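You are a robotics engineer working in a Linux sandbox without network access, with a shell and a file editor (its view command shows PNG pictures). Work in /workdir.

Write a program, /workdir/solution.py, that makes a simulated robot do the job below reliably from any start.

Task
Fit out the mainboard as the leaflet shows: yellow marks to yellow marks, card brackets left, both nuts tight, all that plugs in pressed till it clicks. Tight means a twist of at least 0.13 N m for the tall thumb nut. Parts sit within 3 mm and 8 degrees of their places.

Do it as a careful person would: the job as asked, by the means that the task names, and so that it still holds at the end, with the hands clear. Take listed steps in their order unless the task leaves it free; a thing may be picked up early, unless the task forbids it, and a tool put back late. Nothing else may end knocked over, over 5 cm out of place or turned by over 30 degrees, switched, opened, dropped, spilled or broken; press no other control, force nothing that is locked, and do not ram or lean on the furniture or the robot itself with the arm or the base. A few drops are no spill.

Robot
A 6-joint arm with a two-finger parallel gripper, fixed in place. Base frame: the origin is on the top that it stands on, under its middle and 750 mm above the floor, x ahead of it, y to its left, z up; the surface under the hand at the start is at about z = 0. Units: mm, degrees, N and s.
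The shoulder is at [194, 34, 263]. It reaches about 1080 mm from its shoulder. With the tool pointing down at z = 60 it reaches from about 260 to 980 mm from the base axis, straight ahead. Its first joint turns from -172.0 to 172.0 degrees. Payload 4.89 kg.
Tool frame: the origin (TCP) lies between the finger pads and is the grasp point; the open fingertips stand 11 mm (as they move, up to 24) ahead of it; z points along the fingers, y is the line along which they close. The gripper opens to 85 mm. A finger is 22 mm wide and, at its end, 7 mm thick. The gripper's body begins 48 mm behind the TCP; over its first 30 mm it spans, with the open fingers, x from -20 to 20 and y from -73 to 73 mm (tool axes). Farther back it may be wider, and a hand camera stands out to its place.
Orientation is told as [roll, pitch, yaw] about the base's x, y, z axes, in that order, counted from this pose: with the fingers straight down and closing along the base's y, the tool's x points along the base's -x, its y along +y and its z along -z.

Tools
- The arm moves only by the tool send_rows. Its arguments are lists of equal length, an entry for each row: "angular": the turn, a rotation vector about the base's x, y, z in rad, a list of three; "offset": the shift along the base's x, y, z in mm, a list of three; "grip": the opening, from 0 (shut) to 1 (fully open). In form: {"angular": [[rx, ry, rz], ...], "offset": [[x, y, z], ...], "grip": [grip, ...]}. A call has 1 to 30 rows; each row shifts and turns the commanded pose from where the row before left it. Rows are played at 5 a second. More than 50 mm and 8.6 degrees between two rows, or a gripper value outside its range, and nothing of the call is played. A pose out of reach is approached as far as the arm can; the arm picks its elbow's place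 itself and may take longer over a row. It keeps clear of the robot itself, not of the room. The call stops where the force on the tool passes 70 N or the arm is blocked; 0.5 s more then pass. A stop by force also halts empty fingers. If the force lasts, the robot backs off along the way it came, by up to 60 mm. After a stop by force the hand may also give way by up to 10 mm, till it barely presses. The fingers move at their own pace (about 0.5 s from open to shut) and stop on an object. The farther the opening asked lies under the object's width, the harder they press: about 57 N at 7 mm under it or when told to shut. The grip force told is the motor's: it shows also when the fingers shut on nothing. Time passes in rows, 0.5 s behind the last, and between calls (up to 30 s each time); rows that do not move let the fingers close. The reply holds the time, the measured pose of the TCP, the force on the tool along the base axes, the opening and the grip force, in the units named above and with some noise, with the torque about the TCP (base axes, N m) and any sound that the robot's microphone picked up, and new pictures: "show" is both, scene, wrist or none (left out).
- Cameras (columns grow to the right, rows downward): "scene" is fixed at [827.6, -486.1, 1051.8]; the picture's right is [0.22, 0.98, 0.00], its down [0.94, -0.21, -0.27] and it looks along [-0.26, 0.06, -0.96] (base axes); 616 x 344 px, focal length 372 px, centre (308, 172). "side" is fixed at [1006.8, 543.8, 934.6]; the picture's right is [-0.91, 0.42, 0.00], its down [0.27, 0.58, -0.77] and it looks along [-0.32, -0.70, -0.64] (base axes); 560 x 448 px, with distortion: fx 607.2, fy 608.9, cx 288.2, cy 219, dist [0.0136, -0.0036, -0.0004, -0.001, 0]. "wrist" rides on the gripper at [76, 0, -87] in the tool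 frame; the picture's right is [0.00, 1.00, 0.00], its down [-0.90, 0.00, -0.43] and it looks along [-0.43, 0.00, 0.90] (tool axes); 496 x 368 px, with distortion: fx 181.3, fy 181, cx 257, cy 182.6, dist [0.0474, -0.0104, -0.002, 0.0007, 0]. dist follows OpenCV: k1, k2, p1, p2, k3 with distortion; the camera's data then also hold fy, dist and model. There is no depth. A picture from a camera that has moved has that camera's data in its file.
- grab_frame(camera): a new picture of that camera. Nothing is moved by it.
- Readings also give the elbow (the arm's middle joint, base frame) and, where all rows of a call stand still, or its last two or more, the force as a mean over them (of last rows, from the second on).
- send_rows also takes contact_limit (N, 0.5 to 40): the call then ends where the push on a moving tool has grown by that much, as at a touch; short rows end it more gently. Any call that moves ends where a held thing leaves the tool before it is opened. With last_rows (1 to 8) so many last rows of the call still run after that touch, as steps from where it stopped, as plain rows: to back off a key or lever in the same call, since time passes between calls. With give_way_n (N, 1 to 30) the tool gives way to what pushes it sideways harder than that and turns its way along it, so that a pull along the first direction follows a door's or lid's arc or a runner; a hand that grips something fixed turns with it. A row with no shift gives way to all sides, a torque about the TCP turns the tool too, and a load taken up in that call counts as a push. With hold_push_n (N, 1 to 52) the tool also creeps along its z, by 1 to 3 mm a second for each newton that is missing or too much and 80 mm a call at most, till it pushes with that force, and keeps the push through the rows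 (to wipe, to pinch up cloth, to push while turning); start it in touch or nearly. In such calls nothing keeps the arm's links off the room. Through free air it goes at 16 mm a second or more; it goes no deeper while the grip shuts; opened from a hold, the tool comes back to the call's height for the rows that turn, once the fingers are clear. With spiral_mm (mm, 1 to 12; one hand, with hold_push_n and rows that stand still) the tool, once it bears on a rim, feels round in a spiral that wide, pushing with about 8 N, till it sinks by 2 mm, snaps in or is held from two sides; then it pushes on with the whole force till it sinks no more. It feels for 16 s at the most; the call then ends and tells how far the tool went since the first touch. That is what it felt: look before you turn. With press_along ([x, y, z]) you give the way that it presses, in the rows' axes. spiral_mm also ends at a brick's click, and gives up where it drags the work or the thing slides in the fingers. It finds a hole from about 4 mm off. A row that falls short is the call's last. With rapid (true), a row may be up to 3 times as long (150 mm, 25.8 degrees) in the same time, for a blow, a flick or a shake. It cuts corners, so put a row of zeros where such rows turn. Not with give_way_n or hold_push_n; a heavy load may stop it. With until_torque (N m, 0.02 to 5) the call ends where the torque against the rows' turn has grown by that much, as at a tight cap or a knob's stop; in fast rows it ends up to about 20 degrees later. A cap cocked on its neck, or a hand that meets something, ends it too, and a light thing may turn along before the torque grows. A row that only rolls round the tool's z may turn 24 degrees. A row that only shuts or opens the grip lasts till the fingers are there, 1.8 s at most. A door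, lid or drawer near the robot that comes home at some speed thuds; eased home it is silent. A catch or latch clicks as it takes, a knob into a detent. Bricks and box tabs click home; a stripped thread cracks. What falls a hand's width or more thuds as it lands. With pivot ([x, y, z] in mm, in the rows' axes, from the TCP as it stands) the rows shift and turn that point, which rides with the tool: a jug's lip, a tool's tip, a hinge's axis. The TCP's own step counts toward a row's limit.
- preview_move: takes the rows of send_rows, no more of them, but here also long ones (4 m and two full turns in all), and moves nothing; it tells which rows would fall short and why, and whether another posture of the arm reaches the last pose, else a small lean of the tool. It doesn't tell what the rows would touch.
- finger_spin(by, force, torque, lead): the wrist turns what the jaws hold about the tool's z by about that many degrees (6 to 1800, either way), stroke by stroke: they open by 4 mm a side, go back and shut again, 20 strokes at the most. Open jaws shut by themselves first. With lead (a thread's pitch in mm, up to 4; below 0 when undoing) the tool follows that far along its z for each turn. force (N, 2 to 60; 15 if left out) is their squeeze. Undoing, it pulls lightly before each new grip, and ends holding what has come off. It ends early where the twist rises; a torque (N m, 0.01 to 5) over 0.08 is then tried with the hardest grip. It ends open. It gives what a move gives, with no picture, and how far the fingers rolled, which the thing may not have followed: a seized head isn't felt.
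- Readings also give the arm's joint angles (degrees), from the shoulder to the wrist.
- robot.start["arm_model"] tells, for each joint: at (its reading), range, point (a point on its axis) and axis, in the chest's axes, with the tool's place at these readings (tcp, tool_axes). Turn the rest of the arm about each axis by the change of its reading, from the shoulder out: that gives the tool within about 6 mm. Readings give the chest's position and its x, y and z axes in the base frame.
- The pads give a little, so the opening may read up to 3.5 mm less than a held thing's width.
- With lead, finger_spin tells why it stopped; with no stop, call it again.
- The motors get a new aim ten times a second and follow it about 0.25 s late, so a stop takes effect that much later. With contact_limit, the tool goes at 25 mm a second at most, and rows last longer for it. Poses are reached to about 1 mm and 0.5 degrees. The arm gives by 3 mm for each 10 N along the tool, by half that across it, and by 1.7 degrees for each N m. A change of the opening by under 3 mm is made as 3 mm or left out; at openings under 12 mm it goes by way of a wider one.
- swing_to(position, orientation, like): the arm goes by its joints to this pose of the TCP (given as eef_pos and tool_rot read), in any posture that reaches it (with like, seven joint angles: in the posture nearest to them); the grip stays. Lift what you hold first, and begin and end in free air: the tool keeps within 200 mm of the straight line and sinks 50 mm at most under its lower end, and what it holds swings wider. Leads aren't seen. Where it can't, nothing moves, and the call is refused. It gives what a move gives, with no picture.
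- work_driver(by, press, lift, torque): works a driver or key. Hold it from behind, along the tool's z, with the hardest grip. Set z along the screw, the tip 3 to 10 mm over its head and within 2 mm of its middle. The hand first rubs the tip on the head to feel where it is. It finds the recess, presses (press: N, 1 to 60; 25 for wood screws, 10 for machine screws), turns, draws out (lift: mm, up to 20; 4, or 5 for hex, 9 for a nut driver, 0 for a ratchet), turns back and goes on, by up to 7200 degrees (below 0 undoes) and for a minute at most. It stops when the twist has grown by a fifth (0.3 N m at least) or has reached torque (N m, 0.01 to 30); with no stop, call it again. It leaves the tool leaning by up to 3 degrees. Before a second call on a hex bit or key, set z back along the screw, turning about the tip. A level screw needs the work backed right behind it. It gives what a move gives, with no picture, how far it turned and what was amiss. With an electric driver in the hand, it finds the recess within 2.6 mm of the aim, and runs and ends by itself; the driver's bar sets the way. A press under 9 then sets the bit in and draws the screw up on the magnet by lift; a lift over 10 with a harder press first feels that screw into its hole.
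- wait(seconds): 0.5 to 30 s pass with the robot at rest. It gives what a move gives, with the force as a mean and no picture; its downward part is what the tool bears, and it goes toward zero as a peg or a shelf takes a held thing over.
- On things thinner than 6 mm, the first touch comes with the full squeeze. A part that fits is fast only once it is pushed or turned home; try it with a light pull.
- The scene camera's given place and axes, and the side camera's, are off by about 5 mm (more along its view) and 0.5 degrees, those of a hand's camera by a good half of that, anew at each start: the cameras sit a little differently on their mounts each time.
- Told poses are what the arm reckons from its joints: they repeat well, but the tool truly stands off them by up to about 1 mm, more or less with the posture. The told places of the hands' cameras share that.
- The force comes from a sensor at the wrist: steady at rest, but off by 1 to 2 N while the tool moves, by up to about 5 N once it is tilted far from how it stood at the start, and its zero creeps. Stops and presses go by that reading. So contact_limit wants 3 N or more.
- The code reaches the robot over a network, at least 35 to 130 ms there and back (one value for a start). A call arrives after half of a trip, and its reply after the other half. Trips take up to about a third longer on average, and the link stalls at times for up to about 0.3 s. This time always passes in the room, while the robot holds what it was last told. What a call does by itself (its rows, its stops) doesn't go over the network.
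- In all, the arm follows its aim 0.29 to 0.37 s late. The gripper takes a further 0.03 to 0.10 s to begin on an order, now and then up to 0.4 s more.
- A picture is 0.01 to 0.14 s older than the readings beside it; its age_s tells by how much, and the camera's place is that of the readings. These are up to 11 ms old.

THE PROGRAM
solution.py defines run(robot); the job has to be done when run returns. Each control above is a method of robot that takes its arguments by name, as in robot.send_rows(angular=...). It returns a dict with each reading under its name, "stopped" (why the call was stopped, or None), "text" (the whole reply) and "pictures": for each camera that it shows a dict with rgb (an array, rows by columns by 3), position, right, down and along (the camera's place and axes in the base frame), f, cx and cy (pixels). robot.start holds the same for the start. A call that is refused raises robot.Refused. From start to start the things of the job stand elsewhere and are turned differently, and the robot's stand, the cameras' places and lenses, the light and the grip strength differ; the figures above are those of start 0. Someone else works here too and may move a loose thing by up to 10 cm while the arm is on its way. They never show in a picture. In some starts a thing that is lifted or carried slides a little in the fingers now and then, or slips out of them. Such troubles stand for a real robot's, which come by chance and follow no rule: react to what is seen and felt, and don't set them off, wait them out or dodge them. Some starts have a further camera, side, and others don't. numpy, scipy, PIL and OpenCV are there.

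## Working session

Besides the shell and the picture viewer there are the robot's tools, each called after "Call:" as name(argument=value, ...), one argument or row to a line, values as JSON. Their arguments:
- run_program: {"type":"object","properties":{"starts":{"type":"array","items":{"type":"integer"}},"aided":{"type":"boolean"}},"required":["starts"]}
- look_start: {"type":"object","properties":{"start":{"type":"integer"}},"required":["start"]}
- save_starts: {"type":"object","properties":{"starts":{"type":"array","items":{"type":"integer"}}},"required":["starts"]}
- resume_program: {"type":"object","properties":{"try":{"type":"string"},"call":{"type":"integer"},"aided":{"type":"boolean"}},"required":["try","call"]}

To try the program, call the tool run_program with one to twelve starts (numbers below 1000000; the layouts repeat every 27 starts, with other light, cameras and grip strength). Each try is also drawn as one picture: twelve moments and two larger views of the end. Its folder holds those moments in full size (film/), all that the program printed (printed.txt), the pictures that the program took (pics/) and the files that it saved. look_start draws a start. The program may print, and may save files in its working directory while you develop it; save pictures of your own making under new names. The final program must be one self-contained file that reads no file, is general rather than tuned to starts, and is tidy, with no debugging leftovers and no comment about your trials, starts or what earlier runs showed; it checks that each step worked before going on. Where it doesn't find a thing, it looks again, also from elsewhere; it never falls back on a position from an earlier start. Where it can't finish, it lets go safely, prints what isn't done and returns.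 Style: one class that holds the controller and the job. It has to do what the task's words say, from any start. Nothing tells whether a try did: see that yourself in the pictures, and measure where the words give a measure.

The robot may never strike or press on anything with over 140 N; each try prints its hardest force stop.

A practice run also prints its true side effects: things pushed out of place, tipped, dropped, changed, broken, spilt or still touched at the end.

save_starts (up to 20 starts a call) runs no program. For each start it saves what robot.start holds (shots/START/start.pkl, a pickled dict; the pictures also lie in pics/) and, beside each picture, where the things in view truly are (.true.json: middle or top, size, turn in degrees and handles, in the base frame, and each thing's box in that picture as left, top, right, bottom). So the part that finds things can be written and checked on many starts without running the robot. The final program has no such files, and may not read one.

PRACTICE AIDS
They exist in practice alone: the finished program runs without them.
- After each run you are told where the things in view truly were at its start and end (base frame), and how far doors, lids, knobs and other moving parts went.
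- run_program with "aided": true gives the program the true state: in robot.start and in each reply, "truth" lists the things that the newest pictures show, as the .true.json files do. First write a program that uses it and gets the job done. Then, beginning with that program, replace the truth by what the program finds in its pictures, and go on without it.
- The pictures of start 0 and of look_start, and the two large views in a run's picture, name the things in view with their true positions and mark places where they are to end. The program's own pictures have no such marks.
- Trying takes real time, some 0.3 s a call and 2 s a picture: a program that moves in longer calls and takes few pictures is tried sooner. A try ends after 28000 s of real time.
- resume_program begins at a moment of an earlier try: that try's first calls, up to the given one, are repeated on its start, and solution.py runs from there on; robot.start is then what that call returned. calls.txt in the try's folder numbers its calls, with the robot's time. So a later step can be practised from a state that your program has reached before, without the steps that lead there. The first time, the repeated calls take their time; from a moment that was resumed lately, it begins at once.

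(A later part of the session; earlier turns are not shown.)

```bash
                                                       lead=THREAD_PITCH))
            self.aim = self.tool
            if "torque" in str(reading["stopped"]):
                return
        raise Setback("it did not get tight")

    def press_home(self, part):
        """Presses on the middle of a part with the fingers shut."""
        kind = part.kind
        top = max(solid.middle[2] + solid.half[2] for solid in part.model.solids
                  if (np.abs(solid.middle) < solid.half)[:2].all())
        tools = [part.pose @ shift(z=top + fingertip(0)) @ aimed(yaw) for yaw in range(0, 360, 90)]
        along = np.argmax(part.model.half[:2])

        def merit(tool):
            swing = abs(posture(self.base, tool).roll - posture(self.base, self.tool).roll)
            crosswise = kind.bladed * abs(tool[:3, 1] @ part.pose[:3, along])
            return min(self.room_for(tool, 0, part), 2) + crosswise - swing / 400

        self.opening = 0.0
        self.travel(shift(z=kind.mouth + 13) @ max(tools, key=merit))
        self.tare = self.force
        if self.lower(kind.mouth + 17, 4):
            for force in (25, 50):
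                if not self.clicked:
                    self.push(force, 7)
        self.move(self.line(self.aim, shift(z=HOVER) @ self.aim))

    def let_go(self):
        """After a setback: puts down whatever is still in the fingers, and gets the hand clear."""
        part = self.held
        if part and self.holds(part):
            self.glide(self.lifted(self.aim, self.aim[2, 3] + 20), 10)
            part.pose = self.tool @ part.in_hand
            top = UP if lean(part.pose) < 30 else part.pose[2, :3]
            grip = Record(pose=inverse(part.in_hand), width=part.width, top=top, merit=0)
            if part.retreats < 2 and (plan := self.plan_setting_down(part, [grip])):
                part.retreats += 1
                return self.set_down(part, plan.goal)
            self.lower(200, 4)
            self.release()
        elif part:
            self.held, part.pose = None, self.tool @ part.in_hand
            self.set_opening(part.width + 2 * FINGER_GAP)
        if part:
            part.pose, part.last_seen = None, centre(part)
        self.glide(self.lifted(self.aim, max(self.aim[2, 3], self.mat[2, 3] + 130)), 20)

    # ------------------------------------------------------------ the job

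    def advance(self, part):
        """Takes a part one move nearer to its seat."""
        if part.pose is None:
            self.find_again(part)
        plan = self.plan_for(part)
        self.pick(part, plan.grip)
        part.retreats = 0
        if plan.goal.seat is None:
            self.set_down(part, plan.goal)
        else:
            self.mount_part(part, plan.goal.seat)

    def install(self, part):
        """Mounts a part, starting over from where it lies after each setback."""
        trouble = None
        for _ in range(2 * ATTEMPTS):
            try:
                if trouble:
                    self.let_go()
                trouble = None
                self.advance(part)
            except (Setback, self.robot.Refused) as setback:
                trouble = setback
            if part.seat is not None:
                return
        raise Setback(f"the {part.kind.name} could not be fitted: {trouble}")

    def work(self):
        try:
            self.get_bearings()
            for part in self.parts:
                self.install(part)
        except (Setback, self.robot.Refused) as setback:
            left = [part.kind.name for part in self.parts if part.seat is None]
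            print(f"Stopped, as {setback}. Not fitted: {', '.join(left) or 'any of the parts'}.")
        if self.held:
            self.lower(200, 4)
            self.set_opening(self.width + 2 * FINGER_GAP)
        self.glide(self.lifted(self.aim, max(self.aim[2, 3], 260)))


def run(robot):
    MainboardJob(robot).work()
E
python - <<'E'
p='/workdir/src/d_grips.py'; s=open(p).read()
s=s.replace('''def pinch_frames(''','''def spins(kind):
    """The turns about its own axis in which a part fits."""
    return [turn("z", yaw) for yaw in np.arange(0, 360, 360 / (kind.ways or 12))]


def pinch_frames(''')
open(p,'w').write(s)
p='/workdir/src/f_seeing.py'; s=open(p).read()
s=s.replace("seat=None, last_seen=None)","seat=None, last_seen=None, retreats=0)")
open(p,'w').write(s)
E
cat > t11.py <<'E'
from dev import *
CAL=pickle.load(open('cal.pkl','rb'))
def scene(d):
    V,x=load(d); mount,B,M=CAL[d]; j=MainboardJob(Record(start=x['start'])); j.board.pose=B; j.furnish(M)
    for kind in LEAFLET_ORDER: j.parts += [Record(kind=kind, model=kind.model, pose=None, seat=None) for _ in kind.seats]
    for p,P in zip(j.parts,pickle.load(open(f'tmp/{d}.pkl','rb'))): p.pose=P
    return j
def chain(j,p):
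    o=f'  {p.kind.name[:7]} L{lean(p.pose):.0f}'
    for k in range(5):
        t=time.time()
        try: plan=j.plan_for(p)
        except Setback: o+=' NONE'; break
        w='M' if plan.goal.seat is not None else 'H' if plan.goal.slot else f'S{lean(plan.goal.pose):.0f}'
        a,b=p.pose@plan.grip.pose,plan.goal.pose@plan.grip.pose; g=plan.grip
        o+=f' {w}[{180-lean(a):.0f}>{180-lean(b):.0f} r{j.room_around(a,g.width,p):.1f},{j.room_around(b,g.width,p):.1f} a{pad_area(p.model,g.pose,g.width):.0f} {time.time()-t:.0f}s]'
        j.tool=b; p.pose=plan.goal.pose
        if w=='M': p.seat=plan.goal.seat; p.pose=j.board.pose@p.seat; break
        if w!='H':
            if p.model.half[2]<2.5: p.pose=place(*centre(p),heading(p.pose[:3,0]))
            p.pose=shift(z=j.mat[2,3]-carry(p.pose,p.model.corners)[:,2].min())@p.pose
    return o
if __name__=='__main__':
  for d in [SURVEYS[int(k)] for k in sys.argv[1:]]:
    j=scene(d); print(d); t0=time.time()
    for p in j.parts:
        if p.pose is not None: print(chain(j,p),end=';',flush=True)
    print(round(time.time()-t0))
E
export OMP_NUM_THREADS=1; (timeout 500 python t11.py 0 3 > /tmp/o1 2>&1 &); timeout 500 python t11.py 4 5; sleep 5; cat /tmp/o1
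```

```text
009_start5
  process L2 M[9>10 r6.0,0.6 a22 0s];  spacer L2 M[2>0 r3.0,3.0 a60 2s];  spacer L1 M[9>10 r3.5,3.0 a48 6s];  socket  L0 M[0>0 r8.3,1.4 a110 0s];  heat si L2 M[2>0 r13.7,18.2 a374 0s];  thumb n L72 S0[39>33 r2.5,25.1 a107 1s] M[0>0 r32.0,4.8 a105 0s];  thumb n L96 S0[48>48 r0.9,22.1 a108 0s] M[0>0 r32.0,4.8 a105 0s];  fan L1 M[1>0 r12.1,2.3 a286 0s];  memory  L0 M[0>0 r33.5,5.6 a341 0s];  memory  L0 M[0>0 r33.5,5.6 a341 0s];  memory  L0 M[0>0 r34.1,2.1 a341 0s];  memory  L1 M[1>0 r33.9,2.1 a341 0s];  coin ce L1 M[1>0 r4.0,0.6 a14 4s];  chipset L175 S90[42>45 r0.9,1.0 a226 0s] S0[45>45 r1.1,1.0 a225 0s] M[0>0 r12.0,2.0 a220 0s];  boot st L2 M[2>0 r36.3,14.5 a180 0s];  power s L91 S0[37>54 r0.9,1.0 a107 0s] M[0>0 r15.0,3.1 a154 0s];  beeper L88 S0[46>42 r0.9,1.3 a61 0s] M[0>0 r15.0,3.6 a69 1s];  graphic L2 M[2>0 r6.8,63.7 a506 0s];  sound c L2 M[2>0 r53.9,7.2 a506 0s];  network L2 M[2>0 r53.5,2.2 a506 0s];20
009_start12
  process L0 M[15>15 r6.7,0.6 a14 0s];  spacer L0 M[0>0 r3.0,3.0 a60 2s];  socket  L0 M[0>0 r8.5,1.4 a110 0s];  heat si L1 M[1>0 r19.9,18.2 a374 0s];  thumb n L91 S0[50>42 r1.8,1.4 a79 1s] M[0>0 r32.0,8.4 a105 0s];  thumb n L88 S0[42>48 r1.2,23.3 a60 1s] M[0>0 r32.0,8.4 a105 0s];  fan L0 M[0>0 r6.0,2.3 a286 0s];  memory  L1 M[1>0 r33.5,5.6 a341 0s];  memory  L1 M[1>0 r34.2,5.6 a341 0s];  memory  L1 M[1>0 r33.2,2.1 a341 0s];  memory  L1 M[1>0 r33.1,2.1 a341 0s];  coin ce L1 M[10>10 r4.3,1.1 a4 6s];  chipset L1 M[1>0 r6.0,2.0 a220 0s];  boot st L2 M[2>0 r36.1,14.5 a360 0s];  power s L96 S0[48>48 r0.9,1.0 a100 0s] M[10>10 r15.0,3.7 a132 0s];  beeper L91 S0[49>42 r0.8,1.0 a64 0s] M[10>10 r15.0,3.4 a60 2s];  graphic L2 M[2>0 r8.3,63.7 a506 0s];  sound c L3 M[3>0 r54.2,7.1 a506 0s];  network L2 M[2>0 r54.1,2.2 a506 0s];15
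008_start1
  process L0 M[10>10 r6.6,0.6 a22 0s];  spacer L0 M[0>0 r2.9,3.0 a60 2s];  spacer L2 M[2>0 r2.4,3.0 a60 3s];  socket  L0 M[0>0 r8.4,1.4 a110 0s];  heat si L1 M[1>0 r20.2,18.2 a374 0s];  thumb n L90 S0[47>45 r2.8,22.6 a43 1s] M[0>0 r32.0,8.4 a105 0s];  thumb n L91 S0[43>48 r0.9,22.6 a105 1s] M[0>0 r32.0,4.8 a105 0s];  fan L1 M[1>0 r5.9,2.3 a286 0s];  memory  L0 M[0>0 r34.2,5.6 a341 0s];  memory  L0 M[0>0 r33.8,5.6 a341 0s];  memory  L1 M[1>0 r33.7,2.1 a341 0s];  memory  L1 M[1>0 r33.6,2.1 a341 0s];  coin ce L0 M[10>10 r4.4,1.1 a4 6s];  chipset L0 M[5>5 r12.8,2.0 a200 0s];  boot st L2 M[2>0 r36.3,14.5 a360 0s];  power s L179 S90[44>45 r0.8,1.0 a108 0s] S0[45>45 r1.1,1.0 a116 0s] M[10>10 r15.0,3.7 a132 0s];  beeper L94 S0[46>48 r0.9,1.0 a60 0s] M[10>10 r15.0,3.4 a60 2s];  graphic L1 M[1>0 r5.1,63.7 a506 0s];  sound c L2 M[2>0 r53.4,7.1 a506 0s];  network L2 M[2>0 r53.6,2.2 a506 0s];18
009_start0
  process L0 M[10>10 r6.6,0.6 a22 0s];  spacer L1 M[1>0 r3.3,3.0 a60 2s];  spacer L1 M[9>10 r3.4,3.0 a48 7s];  socket  L0 M[0>0 r8.8,1.4 a110 0s];  heat si L2 M[2>0 r19.7,18.2 a374 0s];  thumb n L91 S0[40>51 r0.9,3.9 a102 1s] M[0>0 r32.0,4.8 a105 0s];  thumb n L87 S0[33>54 r1.8,1.7 a63 0s] M[0>0 r32.0,4.8 a105 0s];  fan L0 M[0>0 r12.2,2.3 a286 0s];  memory  L1 M[1>0 r33.8,5.6 a341 0s];  memory  L0 M[0>0 r33.6,5.6 a341 0s];  memory  L1 M[1>0 r33.4,2.1 a341 0s];  memory  L1 M[1>0 r33.4,2.1 a341 0s];  coin ce L0 M[0>0 r4.0,0.6 a14 4s];  chipset L1 M[1>0 r12.7,2.0 a220 0s];  boot st L2 M[2>0 r36.2,14.5 a180 0s];  power s L93 NONE;  beeper L89 NONE;  graphic L2 M[2>0 r9.3,63.7 a506 0s];  sound c L2 M[2>0 r53.7,7.1 a506 0s];  network L2 M[2>0 r54.0,2.1 a506 0s];17
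```

```bash
cd /workdir; ls; wc -l src/*.py; cat build.sh
```

```text
__pycache__
ba.py
ba1.py
build.sh
cal.pkl
cal6.pkl
d6.py
dev.py
fake.py
hook.py
lg.py
m1.py
m2.py
m3.py
m4.py
m5.py
m6.py
m7.py
m8.py
pfit.py
pics
rect.py
runs
sheet.py
shots
solution.py
src
start0
t1.py
t10.py
t11.py
t2.py
t3.py
t4.py
t5.py
t6.py
t7.py
t8.py
t9.py
tmp
up.py
v
x1.py
x2.py
x3.py
xlib.py
  395 src/a_geometry.py
  231 src/b_models.py
  325 src/c_finding.py
   78 src/d_grips.py
  164 src/e_motion.py
  238 src/f_seeing.py
  299 src/g_handling.py
 1730 total
#!/bin/bash
# build.sh            -> clean solution.py ; build.sh file.py -> solution.py with that dev script appended
cd /workdir; cat src/*.py > solution.py
if [ -n "$1" ]; then printf '\n\nexec(compile(open("/workdir/hook.py").read(),"hook.py","exec"))\n' >> solution.py; cat $1 >> solution.py; fi
python -m py_compile solution.py
```

```bash
cd /workdir; cat src/a_geometry.py src/b_models.py
```

```text
"""Fits out a mainboard as its leaflet shows.

Every part is a small model made of boxes and rods. The hand camera is calibrated on the board,
parts are found by fitting their edges to its pictures, and each one is looked at again in the
fingers before it is lowered into its seat by feel. Units are mm, degrees and N.
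"""
from collections import namedtuple
from functools import lru_cache
from itertools import compress, count as counting
from types import SimpleNamespace as Record

import cv2
import numpy as np
from scipy import ndimage, optimize
from scipy.spatial import cKDTree
from scipy.spatial.transform import Rotation

# ---------------------------------------------------------------- poses (4 x 4 matrices)

UP = np.array([0.0, 0.0, 1.0])


def shift(x=0.0, y=0.0, z=0.0):
    pose = np.eye(4)
    pose[:3, 3] = x, y, z
    return pose


def turn(axis, degrees):
    pose = np.eye(4)
    pose[:3, :3] = Rotation.from_euler(axis, degrees, degrees=True).as_matrix()
    return pose


def place(x, y, z, yaw=0.0):
    return shift(x, y, z) @ turn("z", yaw)


def inverse(pose):
    return np.linalg.inv(pose)


def carry(pose, points):
    return np.asarray(points, float) @ pose[:3, :3].T + pose[:3, 3]


def centre(thing):
    return carry(thing.pose, thing.model.middle)


def nudged(pose, step, about=None):
    """The pose shifted by step[:3] and turned by step[3:] (degrees) about a point."""
    about = pose[:3, 3] if about is None else about
    rotation = Rotation.from_rotvec(step[3:6], degrees=True).as_matrix()
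    moved = np.eye(4)
    moved[:3, :3] = rotation @ pose[:3, :3]
    moved[:3, 3] = rotation @ (pose[:3, 3] - about) + about + step[:3]
    return moved


def difference(start, end):
    """The step that nudges one pose into another."""
    rotation = Rotation.from_matrix(end[:3, :3] @ start[:3, :3].T)
    return np.r_[end[:3, 3] - start[:3, 3], rotation.as_rotvec(degrees=True)]


def length(vectors):
    return np.linalg.norm(vectors, axis=-1)


def unit(vectors):
    return vectors / np.maximum(length(vectors), 1e-9)[..., None]


def heading(vector):
    return float(np.degrees(np.arctan2(vector[1], vector[0])))


def wrap(degrees, period=360.0):
    return (degrees + period / 2) % period - period / 2


def lean(pose):
    """How far a pose's z axis stands off the vertical."""
    return float(np.degrees(np.arccos(np.clip(pose[2, 2], -1, 1))))


# ---------------------------------------------------------------- shapes

Solid = namedtuple("Solid", "round middle half bore tint edges")


def box(width, depth, low, high, x=0.0, y=0.0, bore=None, tint=None, edges="all"):
    """A block, or with a bore (width, depth) a rim. edges: which of them show in pictures."""
    return Solid(False, np.array([x, y, (low + high) / 2]),
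                 np.array([width, depth, high - low]) / 2,
                 None if bore is None else np.array(bore) / 2, tint, edges)


def rod(diameter, low, high, x=0.0, y=0.0, bore=None, tint=None, edges="all"):
    """An upright cylinder, or with a bore a tube."""
    bore = None if bore is None else (bore, bore)
    return box(diameter, diameter, low, high, x, y, bore, tint, edges)._replace(round=True)


def distance(solids, points):
    """Signed distance from points to the nearest of the solids."""
    least = np.full(points.shape[:-1], np.inf)
    for solid in solids:
        local = np.abs(points - solid.middle)
        if solid.round:
            radius = np.hypot(local[..., 0], local[..., 1])
            out = np.stack([radius - solid.half[0], local[..., 2] - solid.half[2]], -1)
        else:
            out = local - solid.half
        gap = length(np.maximum(out, 0)) + np.minimum(out.max(-1), 0)
        if solid.bore is not None:
            inside = solid.bore[0] - radius if solid.round else (solid.bore - local[..., :2]).min(-1)
            gap = np.maximum(gap, inside)
        least = np.minimum(least, gap)
    return least


def parting(first, second, pose):
    """The gap between two models, the second at a pose in the first one's axes."""
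    return min(distance(first.solids, carry(pose, second.skin)).min(),
               distance(second.solids, carry(inverse(pose), first.skin)).min())


def crossing(is_round, half, starts, rays):
    """Where rays enter and leave a box or an upright cylinder that lies about the origin."""
    rays = np.where(np.abs(rays) < 1e-9, 1e-9, rays)
    first, second = (-half - starts) / rays, (half - starts) / rays
    enter, leave = np.minimum(first, second).max(-1), np.maximum(first, second).min(-1)
    if is_round:
        a = (rays[:, :2] ** 2).sum(-1)
        b = (rays[:, :2] * starts[:, :2]).sum(-1)
        c = (starts[:, :2] ** 2).sum(-1) - half[0] ** 2
        root = np.sqrt(np.maximum(b * b - a * c, 0))
        enter, leave = np.maximum(enter, (-b - root) / a), np.minimum(leave, (-b + root) / a)
    return enter, leave


def hidden(solids, points, eye):
    """Which points the solids hide from the eye."""
    covered = np.zeros(len(points), bool)
    rays = eye - points
    ends = np.vstack([points, eye])
    middles, halves = np.array([(solid.middle, solid.half) for solid in solids]).swapaxes(0, 1)
    between = ((middles + halves > ends.min(0)) & (middles - halves < ends.max(0))).all(1)
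    for solid in compress(solids, between):
        starts = points - solid.middle
        enter, leave = crossing(solid.round, np.maximum(solid.half - 0.06, 0.01), starts, rays)
        enter, leave = np.maximum(enter, 0), np.minimum(leave, 1)
        hit = leave > enter
        if solid.bore is not None and hit.any():
            free_from, free_to = crossing(solid.round, np.r_[solid.bore + 0.06, 1e4], starts, rays)
            hit &= (free_from > enter) | (free_to < leave)
        covered |= hit
    return covered


def skin(solid, spacing):
    """Points all over a solid's faces."""
    axes = [np.linspace(-1, 1, max(int(2 * half / spacing + 1.5), 2)) for half in solid.half]
    grid = np.stack(np.meshgrid(*axes), -1).reshape(-1, 3)
    grid = grid[np.abs(grid).max(1) > 0.999]
    if solid.round:
        grid[:, :2] = unit(grid[:, :2]) * np.abs(grid[:, :2]).max(1, keepdims=True)
    points = grid * solid.half + solid.middle
    return points[distance([solid], points) < 0.05]


def stroke(start, end):
    """Points along a straight edge, as rows of point, direction and the length each stands for."""
    start, end = np.asarray(start, float), np.asarray(end, float)
    size = length(end - start)
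    if size < 2.4:
        return np.zeros((0, 7))
    count = int(np.clip(size / 1.3, 2, 22))
    margin = min(0.8 / size, 0.2)
    along = margin + (1 - 2 * margin) * (np.arange(count) + 0.5) / count
    rest = np.r_[(end - start) / size, min(size / count, 2.5)]
    return np.c_[start + np.outer(along, end - start), np.tile(rest, (count, 1))]


def outline(is_round, middle, half, z):
    if is_round:
        count = int(np.clip(half[0] * 4.8, 12, 48))
        angle = np.arange(count) * 2 * np.pi / count
        cos, sin, zero = np.cos(angle), np.sin(angle), np.zeros(count)
        share = min(2 * np.pi * half[0] / count, 2.5)
        return np.c_[middle[0] + half[0] * cos, middle[1] + half[0] * sin, zero + z,
                     -sin, cos, zero, zero + share]
    return polygon([(middle[0] + i * half[0], middle[1] + j * half[1])
                    for i, j in ((1, 1), (-1, 1), (-1, -1), (1, -1))], z)


def polygon(corners, z):
    return np.vstack([stroke((*a, z), (*b, z)) for a, b in zip(corners, corners[1:] + corners[:1])])


def shape(solids, marks=()):
    """A model: its solids, its fixed edges, its corners and its middle."""
    edges, corners = list(marks), []
    for solid in solids:
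        low, high = solid.middle[2] - solid.half[2], solid.middle[2] + solid.half[2]
        if solid.round:
            foot = outline(True, solid.middle, solid.half, 0)[:, :2]
        else:
            foot = solid.middle[:2] + solid.half[:2] * np.array([(1, 1), (-1, 1), (-1, -1), (1, -1)])
        corners += [(*point, z) for point in foot for z in (low, high)]
        for z in {"all": (high, low), "top": (high,), "none": ()}[solid.edges]:
            edges += [outline(solid.round, solid.middle, half, z)
                      for half in (solid.half, solid.bore) if half is not None]
        if solid.edges == "all" and not solid.round:
            edges += [stroke((*point, low), (*point, high)) for point in foot]
    corners = np.array(corners)
    middle = (corners.min(0) + corners.max(0)) / 2
    radius = length(corners - middle).max()
    return Record(solids=solids, edges=np.vstack(edges + [np.zeros((0, 7))]), corners=corners,
                  middle=middle, half=corners.max(0) - middle, radius=radius,
                  skin=np.vstack([skin(solid, 2 + radius / 10) for solid in solids]))


def edges_from(model, eye):
    """The model's edges, with the flanks of its rods as they show from the eye."""
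    edges = [model.edges]
    for solid in model.solids:
        toward = (eye - solid.middle)[:2]
        if solid.round and solid.edges == "all" and length(toward) > solid.half[0] + 1:
            spread = np.arccos(solid.half[0] / length(toward))
            for angle in np.arctan2(toward[1], toward[0]) + np.array([spread, -spread]):
                foot = solid.middle + solid.half[0] * np.array([np.cos(angle), np.sin(angle), 0])
                edges.append(stroke(foot - solid.half * UP, foot + solid.half * UP))
    return np.vstack(edges)


# ---------------------------------------------------------------- pictures


def make_view(picture, gain=1.0):
    pose = shift(*picture["position"])
    axes = np.transpose([picture["right"], picture["down"], picture["along"]])
    pose[:3, :3] = Rotation.from_matrix(axes).as_matrix()
    return Record(pose=pose, focal=np.array([picture["f"], picture.get("fy", picture["f"])]),
                  centre=np.array([picture["cx"], picture["cy"]]) - 0.5,
                  distortion=np.array(picture.get("dist", np.zeros(5)), float),
                  image=(picture["rgb"] * gain).astype(np.float32), blockers=[], cache={})


def project(view, points):
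    """Pixel (column, row) of each point; far outside the picture if it can't be seen."""
    local = (np.asarray(points, float) - view.pose[:3, 3]) @ view.pose[:3, :3]
    depth = np.maximum(local[..., 2], 1e-3)
    x, y = np.clip(local[..., 0] / depth, -2, 2), np.clip(local[..., 1] / depth, -2, 2)
    k1, k2, p1, p2, k3 = view.distortion
    r2 = x * x + y * y
    gain = 1 + r2 * (k1 + r2 * (k2 + r2 * k3))
    flat = np.stack([x * gain + 2 * p1 * x * y + p2 * (r2 + 2 * x * x),
                     y * gain + p1 * (r2 + 2 * y * y) + 2 * p2 * x * y], -1)
    return np.where((r2 < 4)[..., None], flat * view.focal + view.centre, -1e4)


def sight(view, pixels):
    """The direction in which each pixel looks."""
    matrix = np.diag([*view.focal, 1.0])
    matrix[:2, 2] = view.centre
    flat = cv2.undistortPoints(np.asarray(pixels, float).reshape(-1, 1, 2), matrix, view.distortion)
    return unit(np.c_[flat[:, 0], np.ones(len(flat))] @ view.pose[:3, :3].T)


def on_level(view, pixels, z):
    rays = sight(view, pixels)
    return view.pose[:3, 3] + rays * (z - view.pose[2, 3]) / rays[:, 2:]


def sample(image, pixels, smoothly=cv2.INTER_LINEAR):
    """The image's values at any array of pixels."""
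    flat = pixels.reshape(-1, 2).astype(np.float32)
    padded = np.zeros((max(1, -(-len(flat) // 1024)) * 1024, 2), np.float32)
    padded[:len(flat)] = flat
    values = cv2.remap(image, padded.reshape(-1, 1024, 2), None, smoothly,
                       borderMode=cv2.BORDER_REPLICATE)
    values = values.reshape((-1,) + image.shape[2:])[:len(flat)]
    return values.reshape(pixels.shape[:-1] + image.shape[2:])


def framed(view, pixels, margin=3):
    rows, columns = view.image.shape[:2]
    return ((pixels > margin) & (pixels < (columns - 1 - margin, rows - 1 - margin))).all(-1)


def in_sight(view, points, others=()):
    """Which points lie in the picture with neither the hand nor other things before them."""
    seen = framed(view, project(view, points))
    eye = view.pose[:3, 3]
    for thing in [*view.blockers, *others]:
        if seen.any():
            back = inverse(thing.pose)
            seen[seen] = ~hidden(thing.model.solids, carry(back, points[seen]), carry(back, eye))
    return seen


def in_the_way(views, things, point, radius):
    """The things that may stand between a view and what lies within a radius of a point."""
    if not things:
        return []
    lines = np.vstack([np.linspace(point, view.pose[:3, 3], 20) for view in views])
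    return [thing for thing in things if
            (np.abs(carry(inverse(thing.pose), lines) - thing.model.middle)
             < thing.model.half + radius + 8).all(1).any()]


def visible_edges(view, model, pose, others=()):
    eye = carry(inverse(pose), view.pose[:3, 3])
    edges = edges_from(model, eye)
    edges = edges[~hidden(model.solids, edges[:, :3], eye)]
    return edges[in_sight(view, carry(pose, edges[:, :3]), others)]


def drawn(view, edges, pose):
    """Edge points in the room and in the picture, their normals there and their share of it."""
    points = carry(pose, edges[:, :3])
    pixels = project(view, points)
    along = (project(view, points + 0.1 * edges[:, 3:6] @ pose[:3, :3].T) - pixels) / 0.1
    normals = unit(along)[:, ::-1] * (1, -1)
    shares = np.minimum(length(along) * edges[:, 6], 3.0)
    cells = np.unique(np.floor(pixels / 2) @ (1, 4096), return_inverse=True)[1]
    return points, pixels, normals, shares / np.maximum(np.bincount(cells, shares) / 3, 1)[cells]


def pixel_rates(view, points):
    """How each point's pixel moves with a shift of the point: points x 2 x 3."""
    pixels = project(view, points)
    return np.stack([project(view, points + 0.1 * axis) - pixels for axis in np.eye(3)], -1) / 0.1


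def steps_across(view, pixels, normals, reach):
    """The colour steps met on a short line across each edge point: their offsets and strengths."""
    offsets = np.arange(-reach - 1.5, reach + 1.6, 0.5)
    line = pixels[:, None] + offsets[:, None] * normals[:, None]
    along = (normals[:, ::-1] * (1, -1))[:, None]
    colours = sum(sample(view.image, line + k * along, cv2.INTER_CUBIC) for k in (-0.8, 0, 0.8)) / 3
    slope = length(colours[:, 2:] - colours[:, :-2])
    before, here, after = slope[:, :-2], slope[:, 1:-1], slope[:, 2:]
    peak = (here >= before) & (here > after)
    fine = 0.25 * (after - before) / np.maximum(2 * here - before - after, 1e-6)
    strongest = ndimage.maximum_filter1d(here, 11, axis=1)
    strength = here ** 2 / (here ** 2 + 7.0 ** 2 + (0.3 * strongest) ** 2)
    return offsets[2:-2] + np.where(peak, fine, 0), np.where(peak, strength, 0)


def fit_edges(views, model, pose, doubt, reach=(4.0, 2.0), others=(), prior=None):
    """Moves a pose till the model's edges lie on the pictures' edges.

    doubt: how far the pose may be off the prior, as three shifts and three turns along the
    room's axes, or as a matrix whose columns are such steps. The score tells which part of
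    the edges was found.
    """
    doubt = np.asarray(doubt, float)
    doubt = np.diag(doubt) if doubt.ndim == 1 else doubt
    centring = shift(*model.middle)
    others = in_the_way(views, others, carry(pose, model.middle), model.radius)
    pose = pose @ centring
    prior = pose if prior is None else prior @ centring
    for span in reach:
        rates, offsets, strengths, shares = [], [], [], []
        for view in views:
            placed = pose @ inverse(centring)
            points, pixels, normals, share = drawn(
                view, visible_edges(view, model, placed, others), placed)
            push = np.einsum("ni,nij->nj", normals, pixel_rates(view, points))
            rates.append(np.c_[push, np.radians(np.cross(points - pose[:3, 3], push))])
            offset, strength = steps_across(view, pixels, normals, span + 1)
            offsets.append(offset), strengths.append(strength), shares.append(share)
        rates, offsets, strengths, shares = map(np.concatenate, (rates, offsets, strengths, shares))
        if len(shares) < 8:
            return Record(pose=pose @ inverse(centring), score=0.0, seen=0.0, spread=doubt)
        back = difference(pose, prior)
        step = back - doubt @ np.linalg.lstsq(doubt, back, rcond=1e-6)[0]
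        basis = rates @ doubt
        for width in np.geomspace(span * 0.6, max(span * 0.2, 0.45), 7):
            moved = (rates @ step)[:, None]
            votes = strengths * np.exp(-0.5 * ((offsets - moved) / width) ** 2)
            total = votes.sum(1)
            aims = (votes * offsets).sum(1) / np.maximum(total, 1e-9)
            weights = shares * total / (total + 0.25) / (12 * width ** 2)
            normal = basis.T @ (basis * weights[:, None]) + np.eye(doubt.shape[1])
            step = back + doubt @ np.linalg.solve(normal, basis.T @ (weights * (aims - rates @ back)))
        pose = nudged(pose, step)
    misses = offsets - (rates @ step)[:, None]
    found = (strengths * np.exp(-0.5 * (misses / 0.7) ** 2)).max(1)
    return Record(pose=pose @ inverse(centring), score=float(found @ shares / shares.sum()),
                  seen=float(shares.sum()), spread=doubt @ np.linalg.cholesky(inverse(normal)))


# ---------------------------------------------------------------- the things
# The mat's origin lies on its top, under the middle of the board's usual place, and its axes are
# the leaflet's: x to the right, y up the page. The board has the same axes, with its origin on
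# its green card. A part's origin is the middle of its underside; it is mounted without a turn.

MAT_THICKNESS = 6.0
CARD_LEVEL = 16.7
HOLDER_LEVEL = 8.0
PAIR = (1, -1)

MAT = shape([box(920, 400, -MAT_THICKNESS, 0, y=-40, tint="mat", edges="top")])
LEAFLET_SPACE = shape([box(580, 120, 0, 305, y=60)])
LEAFLET_FOOT = shift(0, 185, -MAT_THICKNESS) @ turn("x", -24)

SOCKET_Y = 56.0
STUD_YS = (4.0, 108.0)
STICK_XS = (-58.0, 58.0, -84.0, 84.0)
BOARD = shape(
    [box(269.5, 269.5, -CARD_LEVEL, -7.7, edges="top"),
     box(243.8, 243.8, -1.6, 0, tint="green", edges="top"),
     box(43.5, 43.5, 0, 2.2, y=SOCKET_Y),
     box(34.2, 34.2, 2.2, 2.9, y=SOCKET_Y, tint="yellow", edges="top"),
     box(36.2, 36.2, 0, 4, 62, -58, bore=(32.6, 32.6)),
     rod(24.8, 0, 4.3, 32, -104, bore=20.9),
     rod(21, 0, 2, 32, -104, edges="none"),
     box(18.2, 10.9, 0, 10.5, 106, -58),
     box(14.3, 11.3, 0, 6.4, 72, -104),
     box(19.3, 11.3, 0, 6.4, 104, -104),
     box(17.4, 99.4, 0, 21.3, -112.8, 50, tint="white"),
     box(9.8, 54.8, 0, 13, 111.9, 57.4, tint="white")]
    + [box(size - 0.1, 7.8, 0, 7.2, size / 2 - 88.1, y, tint="white")
       for size, y in ((95.5, -42), (45.5, -81), (31.5, -109))]
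    + [box(7.7, 139.2, 0, 6, x, 48) for x in STICK_XS]
    + [box(7.5, 3.7, 0, 8.7, x, 119.5, tint="yellow") for x in STICK_XS]
    + [box(*size, 0, 5.1, i * x, SOCKET_Y + j * y, edges="none") for i in PAIR for j in PAIR
       for *size, x, y in ((9.6, 2.6, 16.8, 20.3), (2.6, 9.6, 20.3, 16.8))]
    + [rod(4.9, 0, 26, y=y) for y in STUD_YS]
    + [rod(5.4, 0, 7.1, 40 * side, y, edges="top") for side in PAIR for y in (98, 106, 114)],
    [polygon([(-36.8, 14.2), (-23, 14.2), (-36.8, 28)], 0.1), outline(False, (62, -58), (9, 9), 0.1)]
    + [outline(True, (116 * i, 116 * j), (2.95,), 1.3) for i in PAIR for j in PAIR])


def holder(x, y, width, depth, *fittings):
    slab = box(width, depth, 0, HOLDER_LEVEL, x, y, tint="pink")
    return shape([slab] + [fitting._replace(tint="pink") for fitting in fittings])


HOLDERS = [
    holder(-300, 50, 180, 180, box(116, 30, 8, 15.7, -297.2, 105), box(66, 30, 8, 15.7, -322.2, 50),
           box(52, 30, 8, 15.7, -329.2, -5)),
    holder(-270, -115, 170, 80, box(23, 72, 8, 18, -270, -115), box(24, 24, 8, 18, -329, -115),
           rod(12, 8, 18, -208, -115)),
    holder(300, 45, 160, 160, *(box(18, 148, 8, 15.5, 243 + 38 * k, 45) for k in range(4))),
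    holder(270, -90, 130, 40, *(box(size, 16.5, 8, 15, x, -90)
                                for size, x in ((20, 225), (25, 270), (24, 315)))),
    holder(220, -180, 160, 40, *(rod(3.5, 8, 16, 160 + 40 * k, -180) for k in range(4)))]
SLABS = shape([model.solids[0] for model in HOLDERS])
BENCH = shape([box(980, 430, -10, -MAT_THICKNESS, y=-25, tint="wood"), BOARD.solids[1]._replace(
    middle=UP)] + MAT.solids + SLABS.solids)


def blade_marks():
    corners = np.array([(10.5, 3.4, 0), (25.2, 5.8, 0), (25.2, -5.8, 0), (10.5, -3.4, 0)])
    return [polygon([tuple(p[:2]) for p in carry(turn("z", k * 360 / 7), corners)], 19)
            for k in range(7)]


def kind(name, model, ways, pinches, reach, seats, mouth, inside, homes=(), **traits):
    """What there is to know of a part.

    ways: in how many turns it fits (0: in any). pinches: where the fingers may take it, as the axis
    that they close along (None: any level one), the width there and the middle. reach: how high
    above its underside the fingertips stay. seats: its places on the board. mouth: how far above
    such a place it would stand on the rim. inside: under what height it has gone in. homes: where
    on the mat it is kept.

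    Traits. clicks: it has to be pressed home. flips: either side may be up. bladed: it stands in
    its holder only. proud: how far above its seat it may be let go. gap: the room that the fingers
    need beside it. play: how far off its turn may be judged.
    """
    traits = dict(clicks=True, flips=False, bladed=False, proud=0.0, gap=0.8, play=0.0) | traits
    return Record(name=name, model=model, ways=ways, pinches=pinches, reach=reach, mouth=mouth,
                  inside=inside, seats=[shift(*seat) for seat in seats],
                  homes=[place(*home) for home in homes], **traits)


def card(name, blade, right, thickness, tint, slot_y, home_y):
    left, middle = -33.05 - blade / 2, 3.85 - thickness / 2
    model = shape([box(blade, 1.6, 0, 8, tint="yellow"),
                   box(right - left, thickness, 8, 63.1, (left + right) / 2, middle, tint=tint),
                   box(right - left - 1.4, 1.6, 63.1, 66.4, (left + right - 1.4) / 2),
                   box(1, 18, 8, 75.9, left - 0.7, -4)])
    pinches = [("y", thickness, x, middle, 50) for x in (0, right / 2)]
    pinches += [("z", 66.4, x, 0, 33.2) for x in (0, blade / 2 - 12, 12 - blade / 2)]
    pinches += [("z", 58.4, x, 0, 37.2) for x in (blade / 2 + 14, -blade / 2 - 14)]
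    return kind(name, model, 1, pinches, reach=40, seats=[(blade / 2 - 84.9, slot_y, 1)], mouth=6.3,
                inside=4, homes=[(blade / 2 - 341.7, home_y, 8, 0)], bladed=True)


PROCESSOR = kind(
    "processor",
    shape([box(37.5, 37.5, 0, 1.6), box(35.3, 35.3, 1.6, 4.2, tint="metal"),
           box(6, 6, 4.2, 4.25, -13.6, -13.6, tint="yellow", edges="none")],
          [stroke((-17.4, -2.6, 4.3), (-2.6, -17.4, 4.3))]),
    ways=1, pinches=[("x", 37.5, 0, 0, 1), ("y", 37.5, 0, 0, 1)], reach=-1.5,
    seats=[(0, SOCKET_Y, 2.9)], mouth=2.2, inside=1.5, homes=[(-329, -115, 18, 90)],
    clicks=False, proud=1.3, gap=-0.1)
SPACER = kind(
    "spacer", shape([rod(14, 0, 13, bore=5.7, tint="white")]),
    ways=0, pinches=[(None, 14, 0, 0, 6.5)], reach=3,
    seats=[(0, y, 0) for y in STUD_YS], mouth=26.5, inside=1.5,
    homes=[(x, -180, 8, 0) for x in (160, 200)], clicks=False, flips=True)
FRAME = kind(
    "socket frame", shape([box(56.4, 56.4, 0, 6.5, bore=(44.4, 44.4), tint="red")]),
    ways=4, pinches=[("x", 56.4, 0, 0, 3), ("y", 56.4, 0, 0, 3)], reach=1.5,
    seats=[(0, SOCKET_Y, 0)], mouth=7.1, inside=1.4, homes=[(-270, -115, 18, 0)],
    clicks=False, flips=True)
SINK = kind(
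    "heat sink",
    shape([box(56, 56, 9.6, 32, tint="metal"), box(20, 124, 6, 8.8, tint="metal"),
           box(34, 34, 0, 6, edges="none")],
          [outline(True, (0, 52 * side), (3.5,), 8.9) for side in PAIR]),
    ways=2, pinches=[("x", 56, 0, 0, 21)], reach=15,
    seats=[(0, SOCKET_Y, 7.1)], mouth=13.5, inside=1.5, homes=[(-90, -185, 0, 90)], clicks=False)
NUT = kind(
    "thumb nut", shape([rod(13, 0, 25.4, tint="metal"), rod(21.8, 25.4, 41, tint="metal")]),
    ways=0, pinches=[(None, 21.8, 0, 0, 33)], reach=26,
    seats=[(0, y, 16) for y in STUD_YS], mouth=10.5, inside=8,
    homes=[(x, -180, 8, 0) for x in (240, 280)], clicks=False)
FAN = kind(
    "fan",
    shape([box(60, 60, 5.8, 20, tint="dark"), rod(21, 20, 20.05, tint="white", edges="none")]
          + [box(2, 44, 0, 5.8, 29.2 * side) for side in PAIR],
          [outline(True, (0, 0), (27.8,), 20.1)] + blade_marks()),
    ways=2, pinches=[("x", 60, 0, 0, 13), ("y", 60, 0, 0, 13)], reach=7,
    seats=[(0, SOCKET_Y, 33.3)], mouth=5.8, inside=3.8, homes=[(50, -185, 0, 0)])
STICK = kind(
    "memory stick",
    shape([box(1.4, 133, 0, 7, edges="none"), box(6.8, 113, 7, 35.5, y=-10, tint="blue"),
           box(6.8, 20, 7, 35.5, y=56.5, tint="yellow")]),
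    ways=1, pinches=[("x", 6.8, 0, y, 22) for y in (0, 35, -35)]
    + [("z", 35.5, 0, y, 17.75) for y in (0, 25, -25, 50, -50)], reach=20,
    seats=[(x, 48, 1) for x in STICK_XS], mouth=6, inside=4.5,
    homes=[(243 + 38 * k, 45, 8, 0) for k in range(4)], bladed=True)
CELL = kind(
    "coin cell", shape([rod(20, 0, 3.2, tint="metal")]),
    ways=0, pinches=[(None, 20, 0, 0, 1.6)], reach=1.0,
    seats=[(32, -104, 2)], mouth=2.3, inside=3, homes=[(-208, -115, 18, 0)], proud=1.9, gap=0.3)
COOLER = kind(
    "chipset cooler",
    shape([box(30, 30, 0, 16, tint="copper")],
          [outline(False, (6.49 * i, 6.49 * j), (2.08, 2.08), 16.1)
           for i in range(-2, 3) for j in range(-2, 3)]),
    ways=4, pinches=[("x", 30, 0, 0, 8), ("y", 30, 0, 0, 8)], reach=6,
    seats=[(62, -58, 0)], mouth=4, inside=2.8)
BOOT_STICK = kind(
    "boot stick", shape([box(12, 4.5, 0, 12), box(18, 9, 12, 44, tint="orange")]),
    ways=2, pinches=[("y", 9, 0, 0, 30), ("x", 18, 0, 0, 30)], reach=24,
    seats=[(106, -58, 1)], mouth=8.5, inside=6, homes=[(315, -90, 8, 0)], bladed=True)
SWITCH = kind(
    "power switch",
    shape([box(13, 4.8, 0, 7, tint="dark"), box(16, 14, 7, 20, tint="green"), rod(9, 20, 21.6)]),
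    ways=2, pinches=[("y", 14, 0, 0, 13.5), ("x", 16, 0, 0, 13.5)], reach=9,
    seats=[(104, -104, 0.5)], mouth=5.5, inside=3.6, homes=[(270, -90, 8, 0)])
BEEPER = kind(
    "beeper", shape([box(8, 4.8, 0, 7.3, tint="dark"), rod(15, 7.3, 20.7, tint="dark")]),
    ways=2, pinches=[(None, 15, 0, 0, 14)], reach=9,
    seats=[(72, -104, 0.5)], mouth=5.5, inside=3.6, homes=[(225, -90, 8, 0)], play=9.0)
GRAPHICS_CARD = card("graphics card", 89, 71.95, 14.7, "dark", -42, 105)
SOUND_CARD = card("sound card", 39, 71.95, 8.7, "red", -81, 50)
NETWORK_CARD = card("network card", 25, 38.95, 8.7, "teal", -109, -5)
LEAFLET_ORDER = [PROCESSOR, SPACER, FRAME, SINK, NUT, FAN, STICK, CELL, COOLER, BOOT_STICK, SWITCH,
                 BEEPER, GRAPHICS_CARD, SOUND_CARD, NETWORK_CARD]


# ---------------------------------------------------------------- the robot

FULL_OPENING = 85.0
CAMERA_SPOT = np.array([76.0, 0.0, -86.0])
UPPER_ARM, FOREARM, ARM_OFFSET, WRIST_LINK, HAND_LENGTH = 425.0, 392.0, 134.0, 100.0, 242.0


def aimed(yaw, tilt=0.0):
    """The tool pointing down, its camera looking toward yaw, the fingers swung that way by tilt."""
    return turn("z", yaw) @ turn("y", 180 - tilt)


def fingertip(opening):
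    """How far the fingertips stand ahead of the TCP."""
    return np.sqrt(57.0 ** 2 - (opening / 2 - 6.5) ** 2) - 32.8


@lru_cache
def hand(opening):
    """The gripper's shape in the tool's axes, with points on its skin."""
    tip, half = fingertip(opening), opening / 2
    solids = [box(39, 2 * max(half + 30, 62), -100, tip - 54), rod(76, -200, -100),
              box(24, 36, -125, -82, -44)]
    for side in PAIR:
        solids += [box(22, 7, tip - 38, tip, y=side * (half + 3.5)),
                   box(15, 6, tip - 40, tip - 7, y=side * (half + 10)),
                   box(30, 30, tip - 54, tip - 38, y=side * (half + 15))]
    model = shape(solids)
    camera = box(34, 50, -122, -80, 83)
    model.skin = np.vstack([skin(solid, 3.5) for solid in solids[3::3]]
                           + [skin(solid, 7) for solid in solids[4::3]]
                           + [skin(solid, 16) for solid in solids[:3] + solids[5::3] + [camera]])
    return model


def posture(base, tool):
    """The first and last joints' angles, points along the arm, and what it has to spare."""
    forward = tool[:3, 2]
    wrist = tool[:3, 3] - HAND_LENGTH * forward - base
    swing = heading(wrist) - np.degrees(np.arcsin(min(ARM_OFFSET / length(wrist[:2]), 1)))
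    outward, sideways = turn("z", swing)[:3, :2].T
    link = unit(np.cross(forward, sideways))
    inner = wrist - WRIST_LINK * link
    end = inner - ARM_OFFSET * sideways
    span = length(end)
    bend = np.clip((UPPER_ARM ** 2 + span ** 2 - FOREARM ** 2) / (2 * UPPER_ARM * span), -1, 1)
    rise = np.arctan2(end[2], end @ outward) + np.arccos(bend)
    elbow = UPPER_ARM * (np.cos(rise) * outward + np.sin(rise) * UP)
    joints = [wrist + 70 * forward, wrist - 20 * forward, wrist, inner, end - 20 * sideways, end, elbow]
    spine = np.vstack([np.linspace(a, b, int(length(b - a) / 40) + 2)
                       for a, b in zip(joints, joints[1:])])
    roll = np.degrees(np.arctan2(link @ tool[:3, 1], -link @ tool[:3, 0]))
    spare = min(UPPER_ARM + FOREARM - span, span - 240, 175 - abs(roll), length(wrist[:2]) - 210)
    return Record(swing=swing, roll=roll, spine=spine + base, spare=spare)
```

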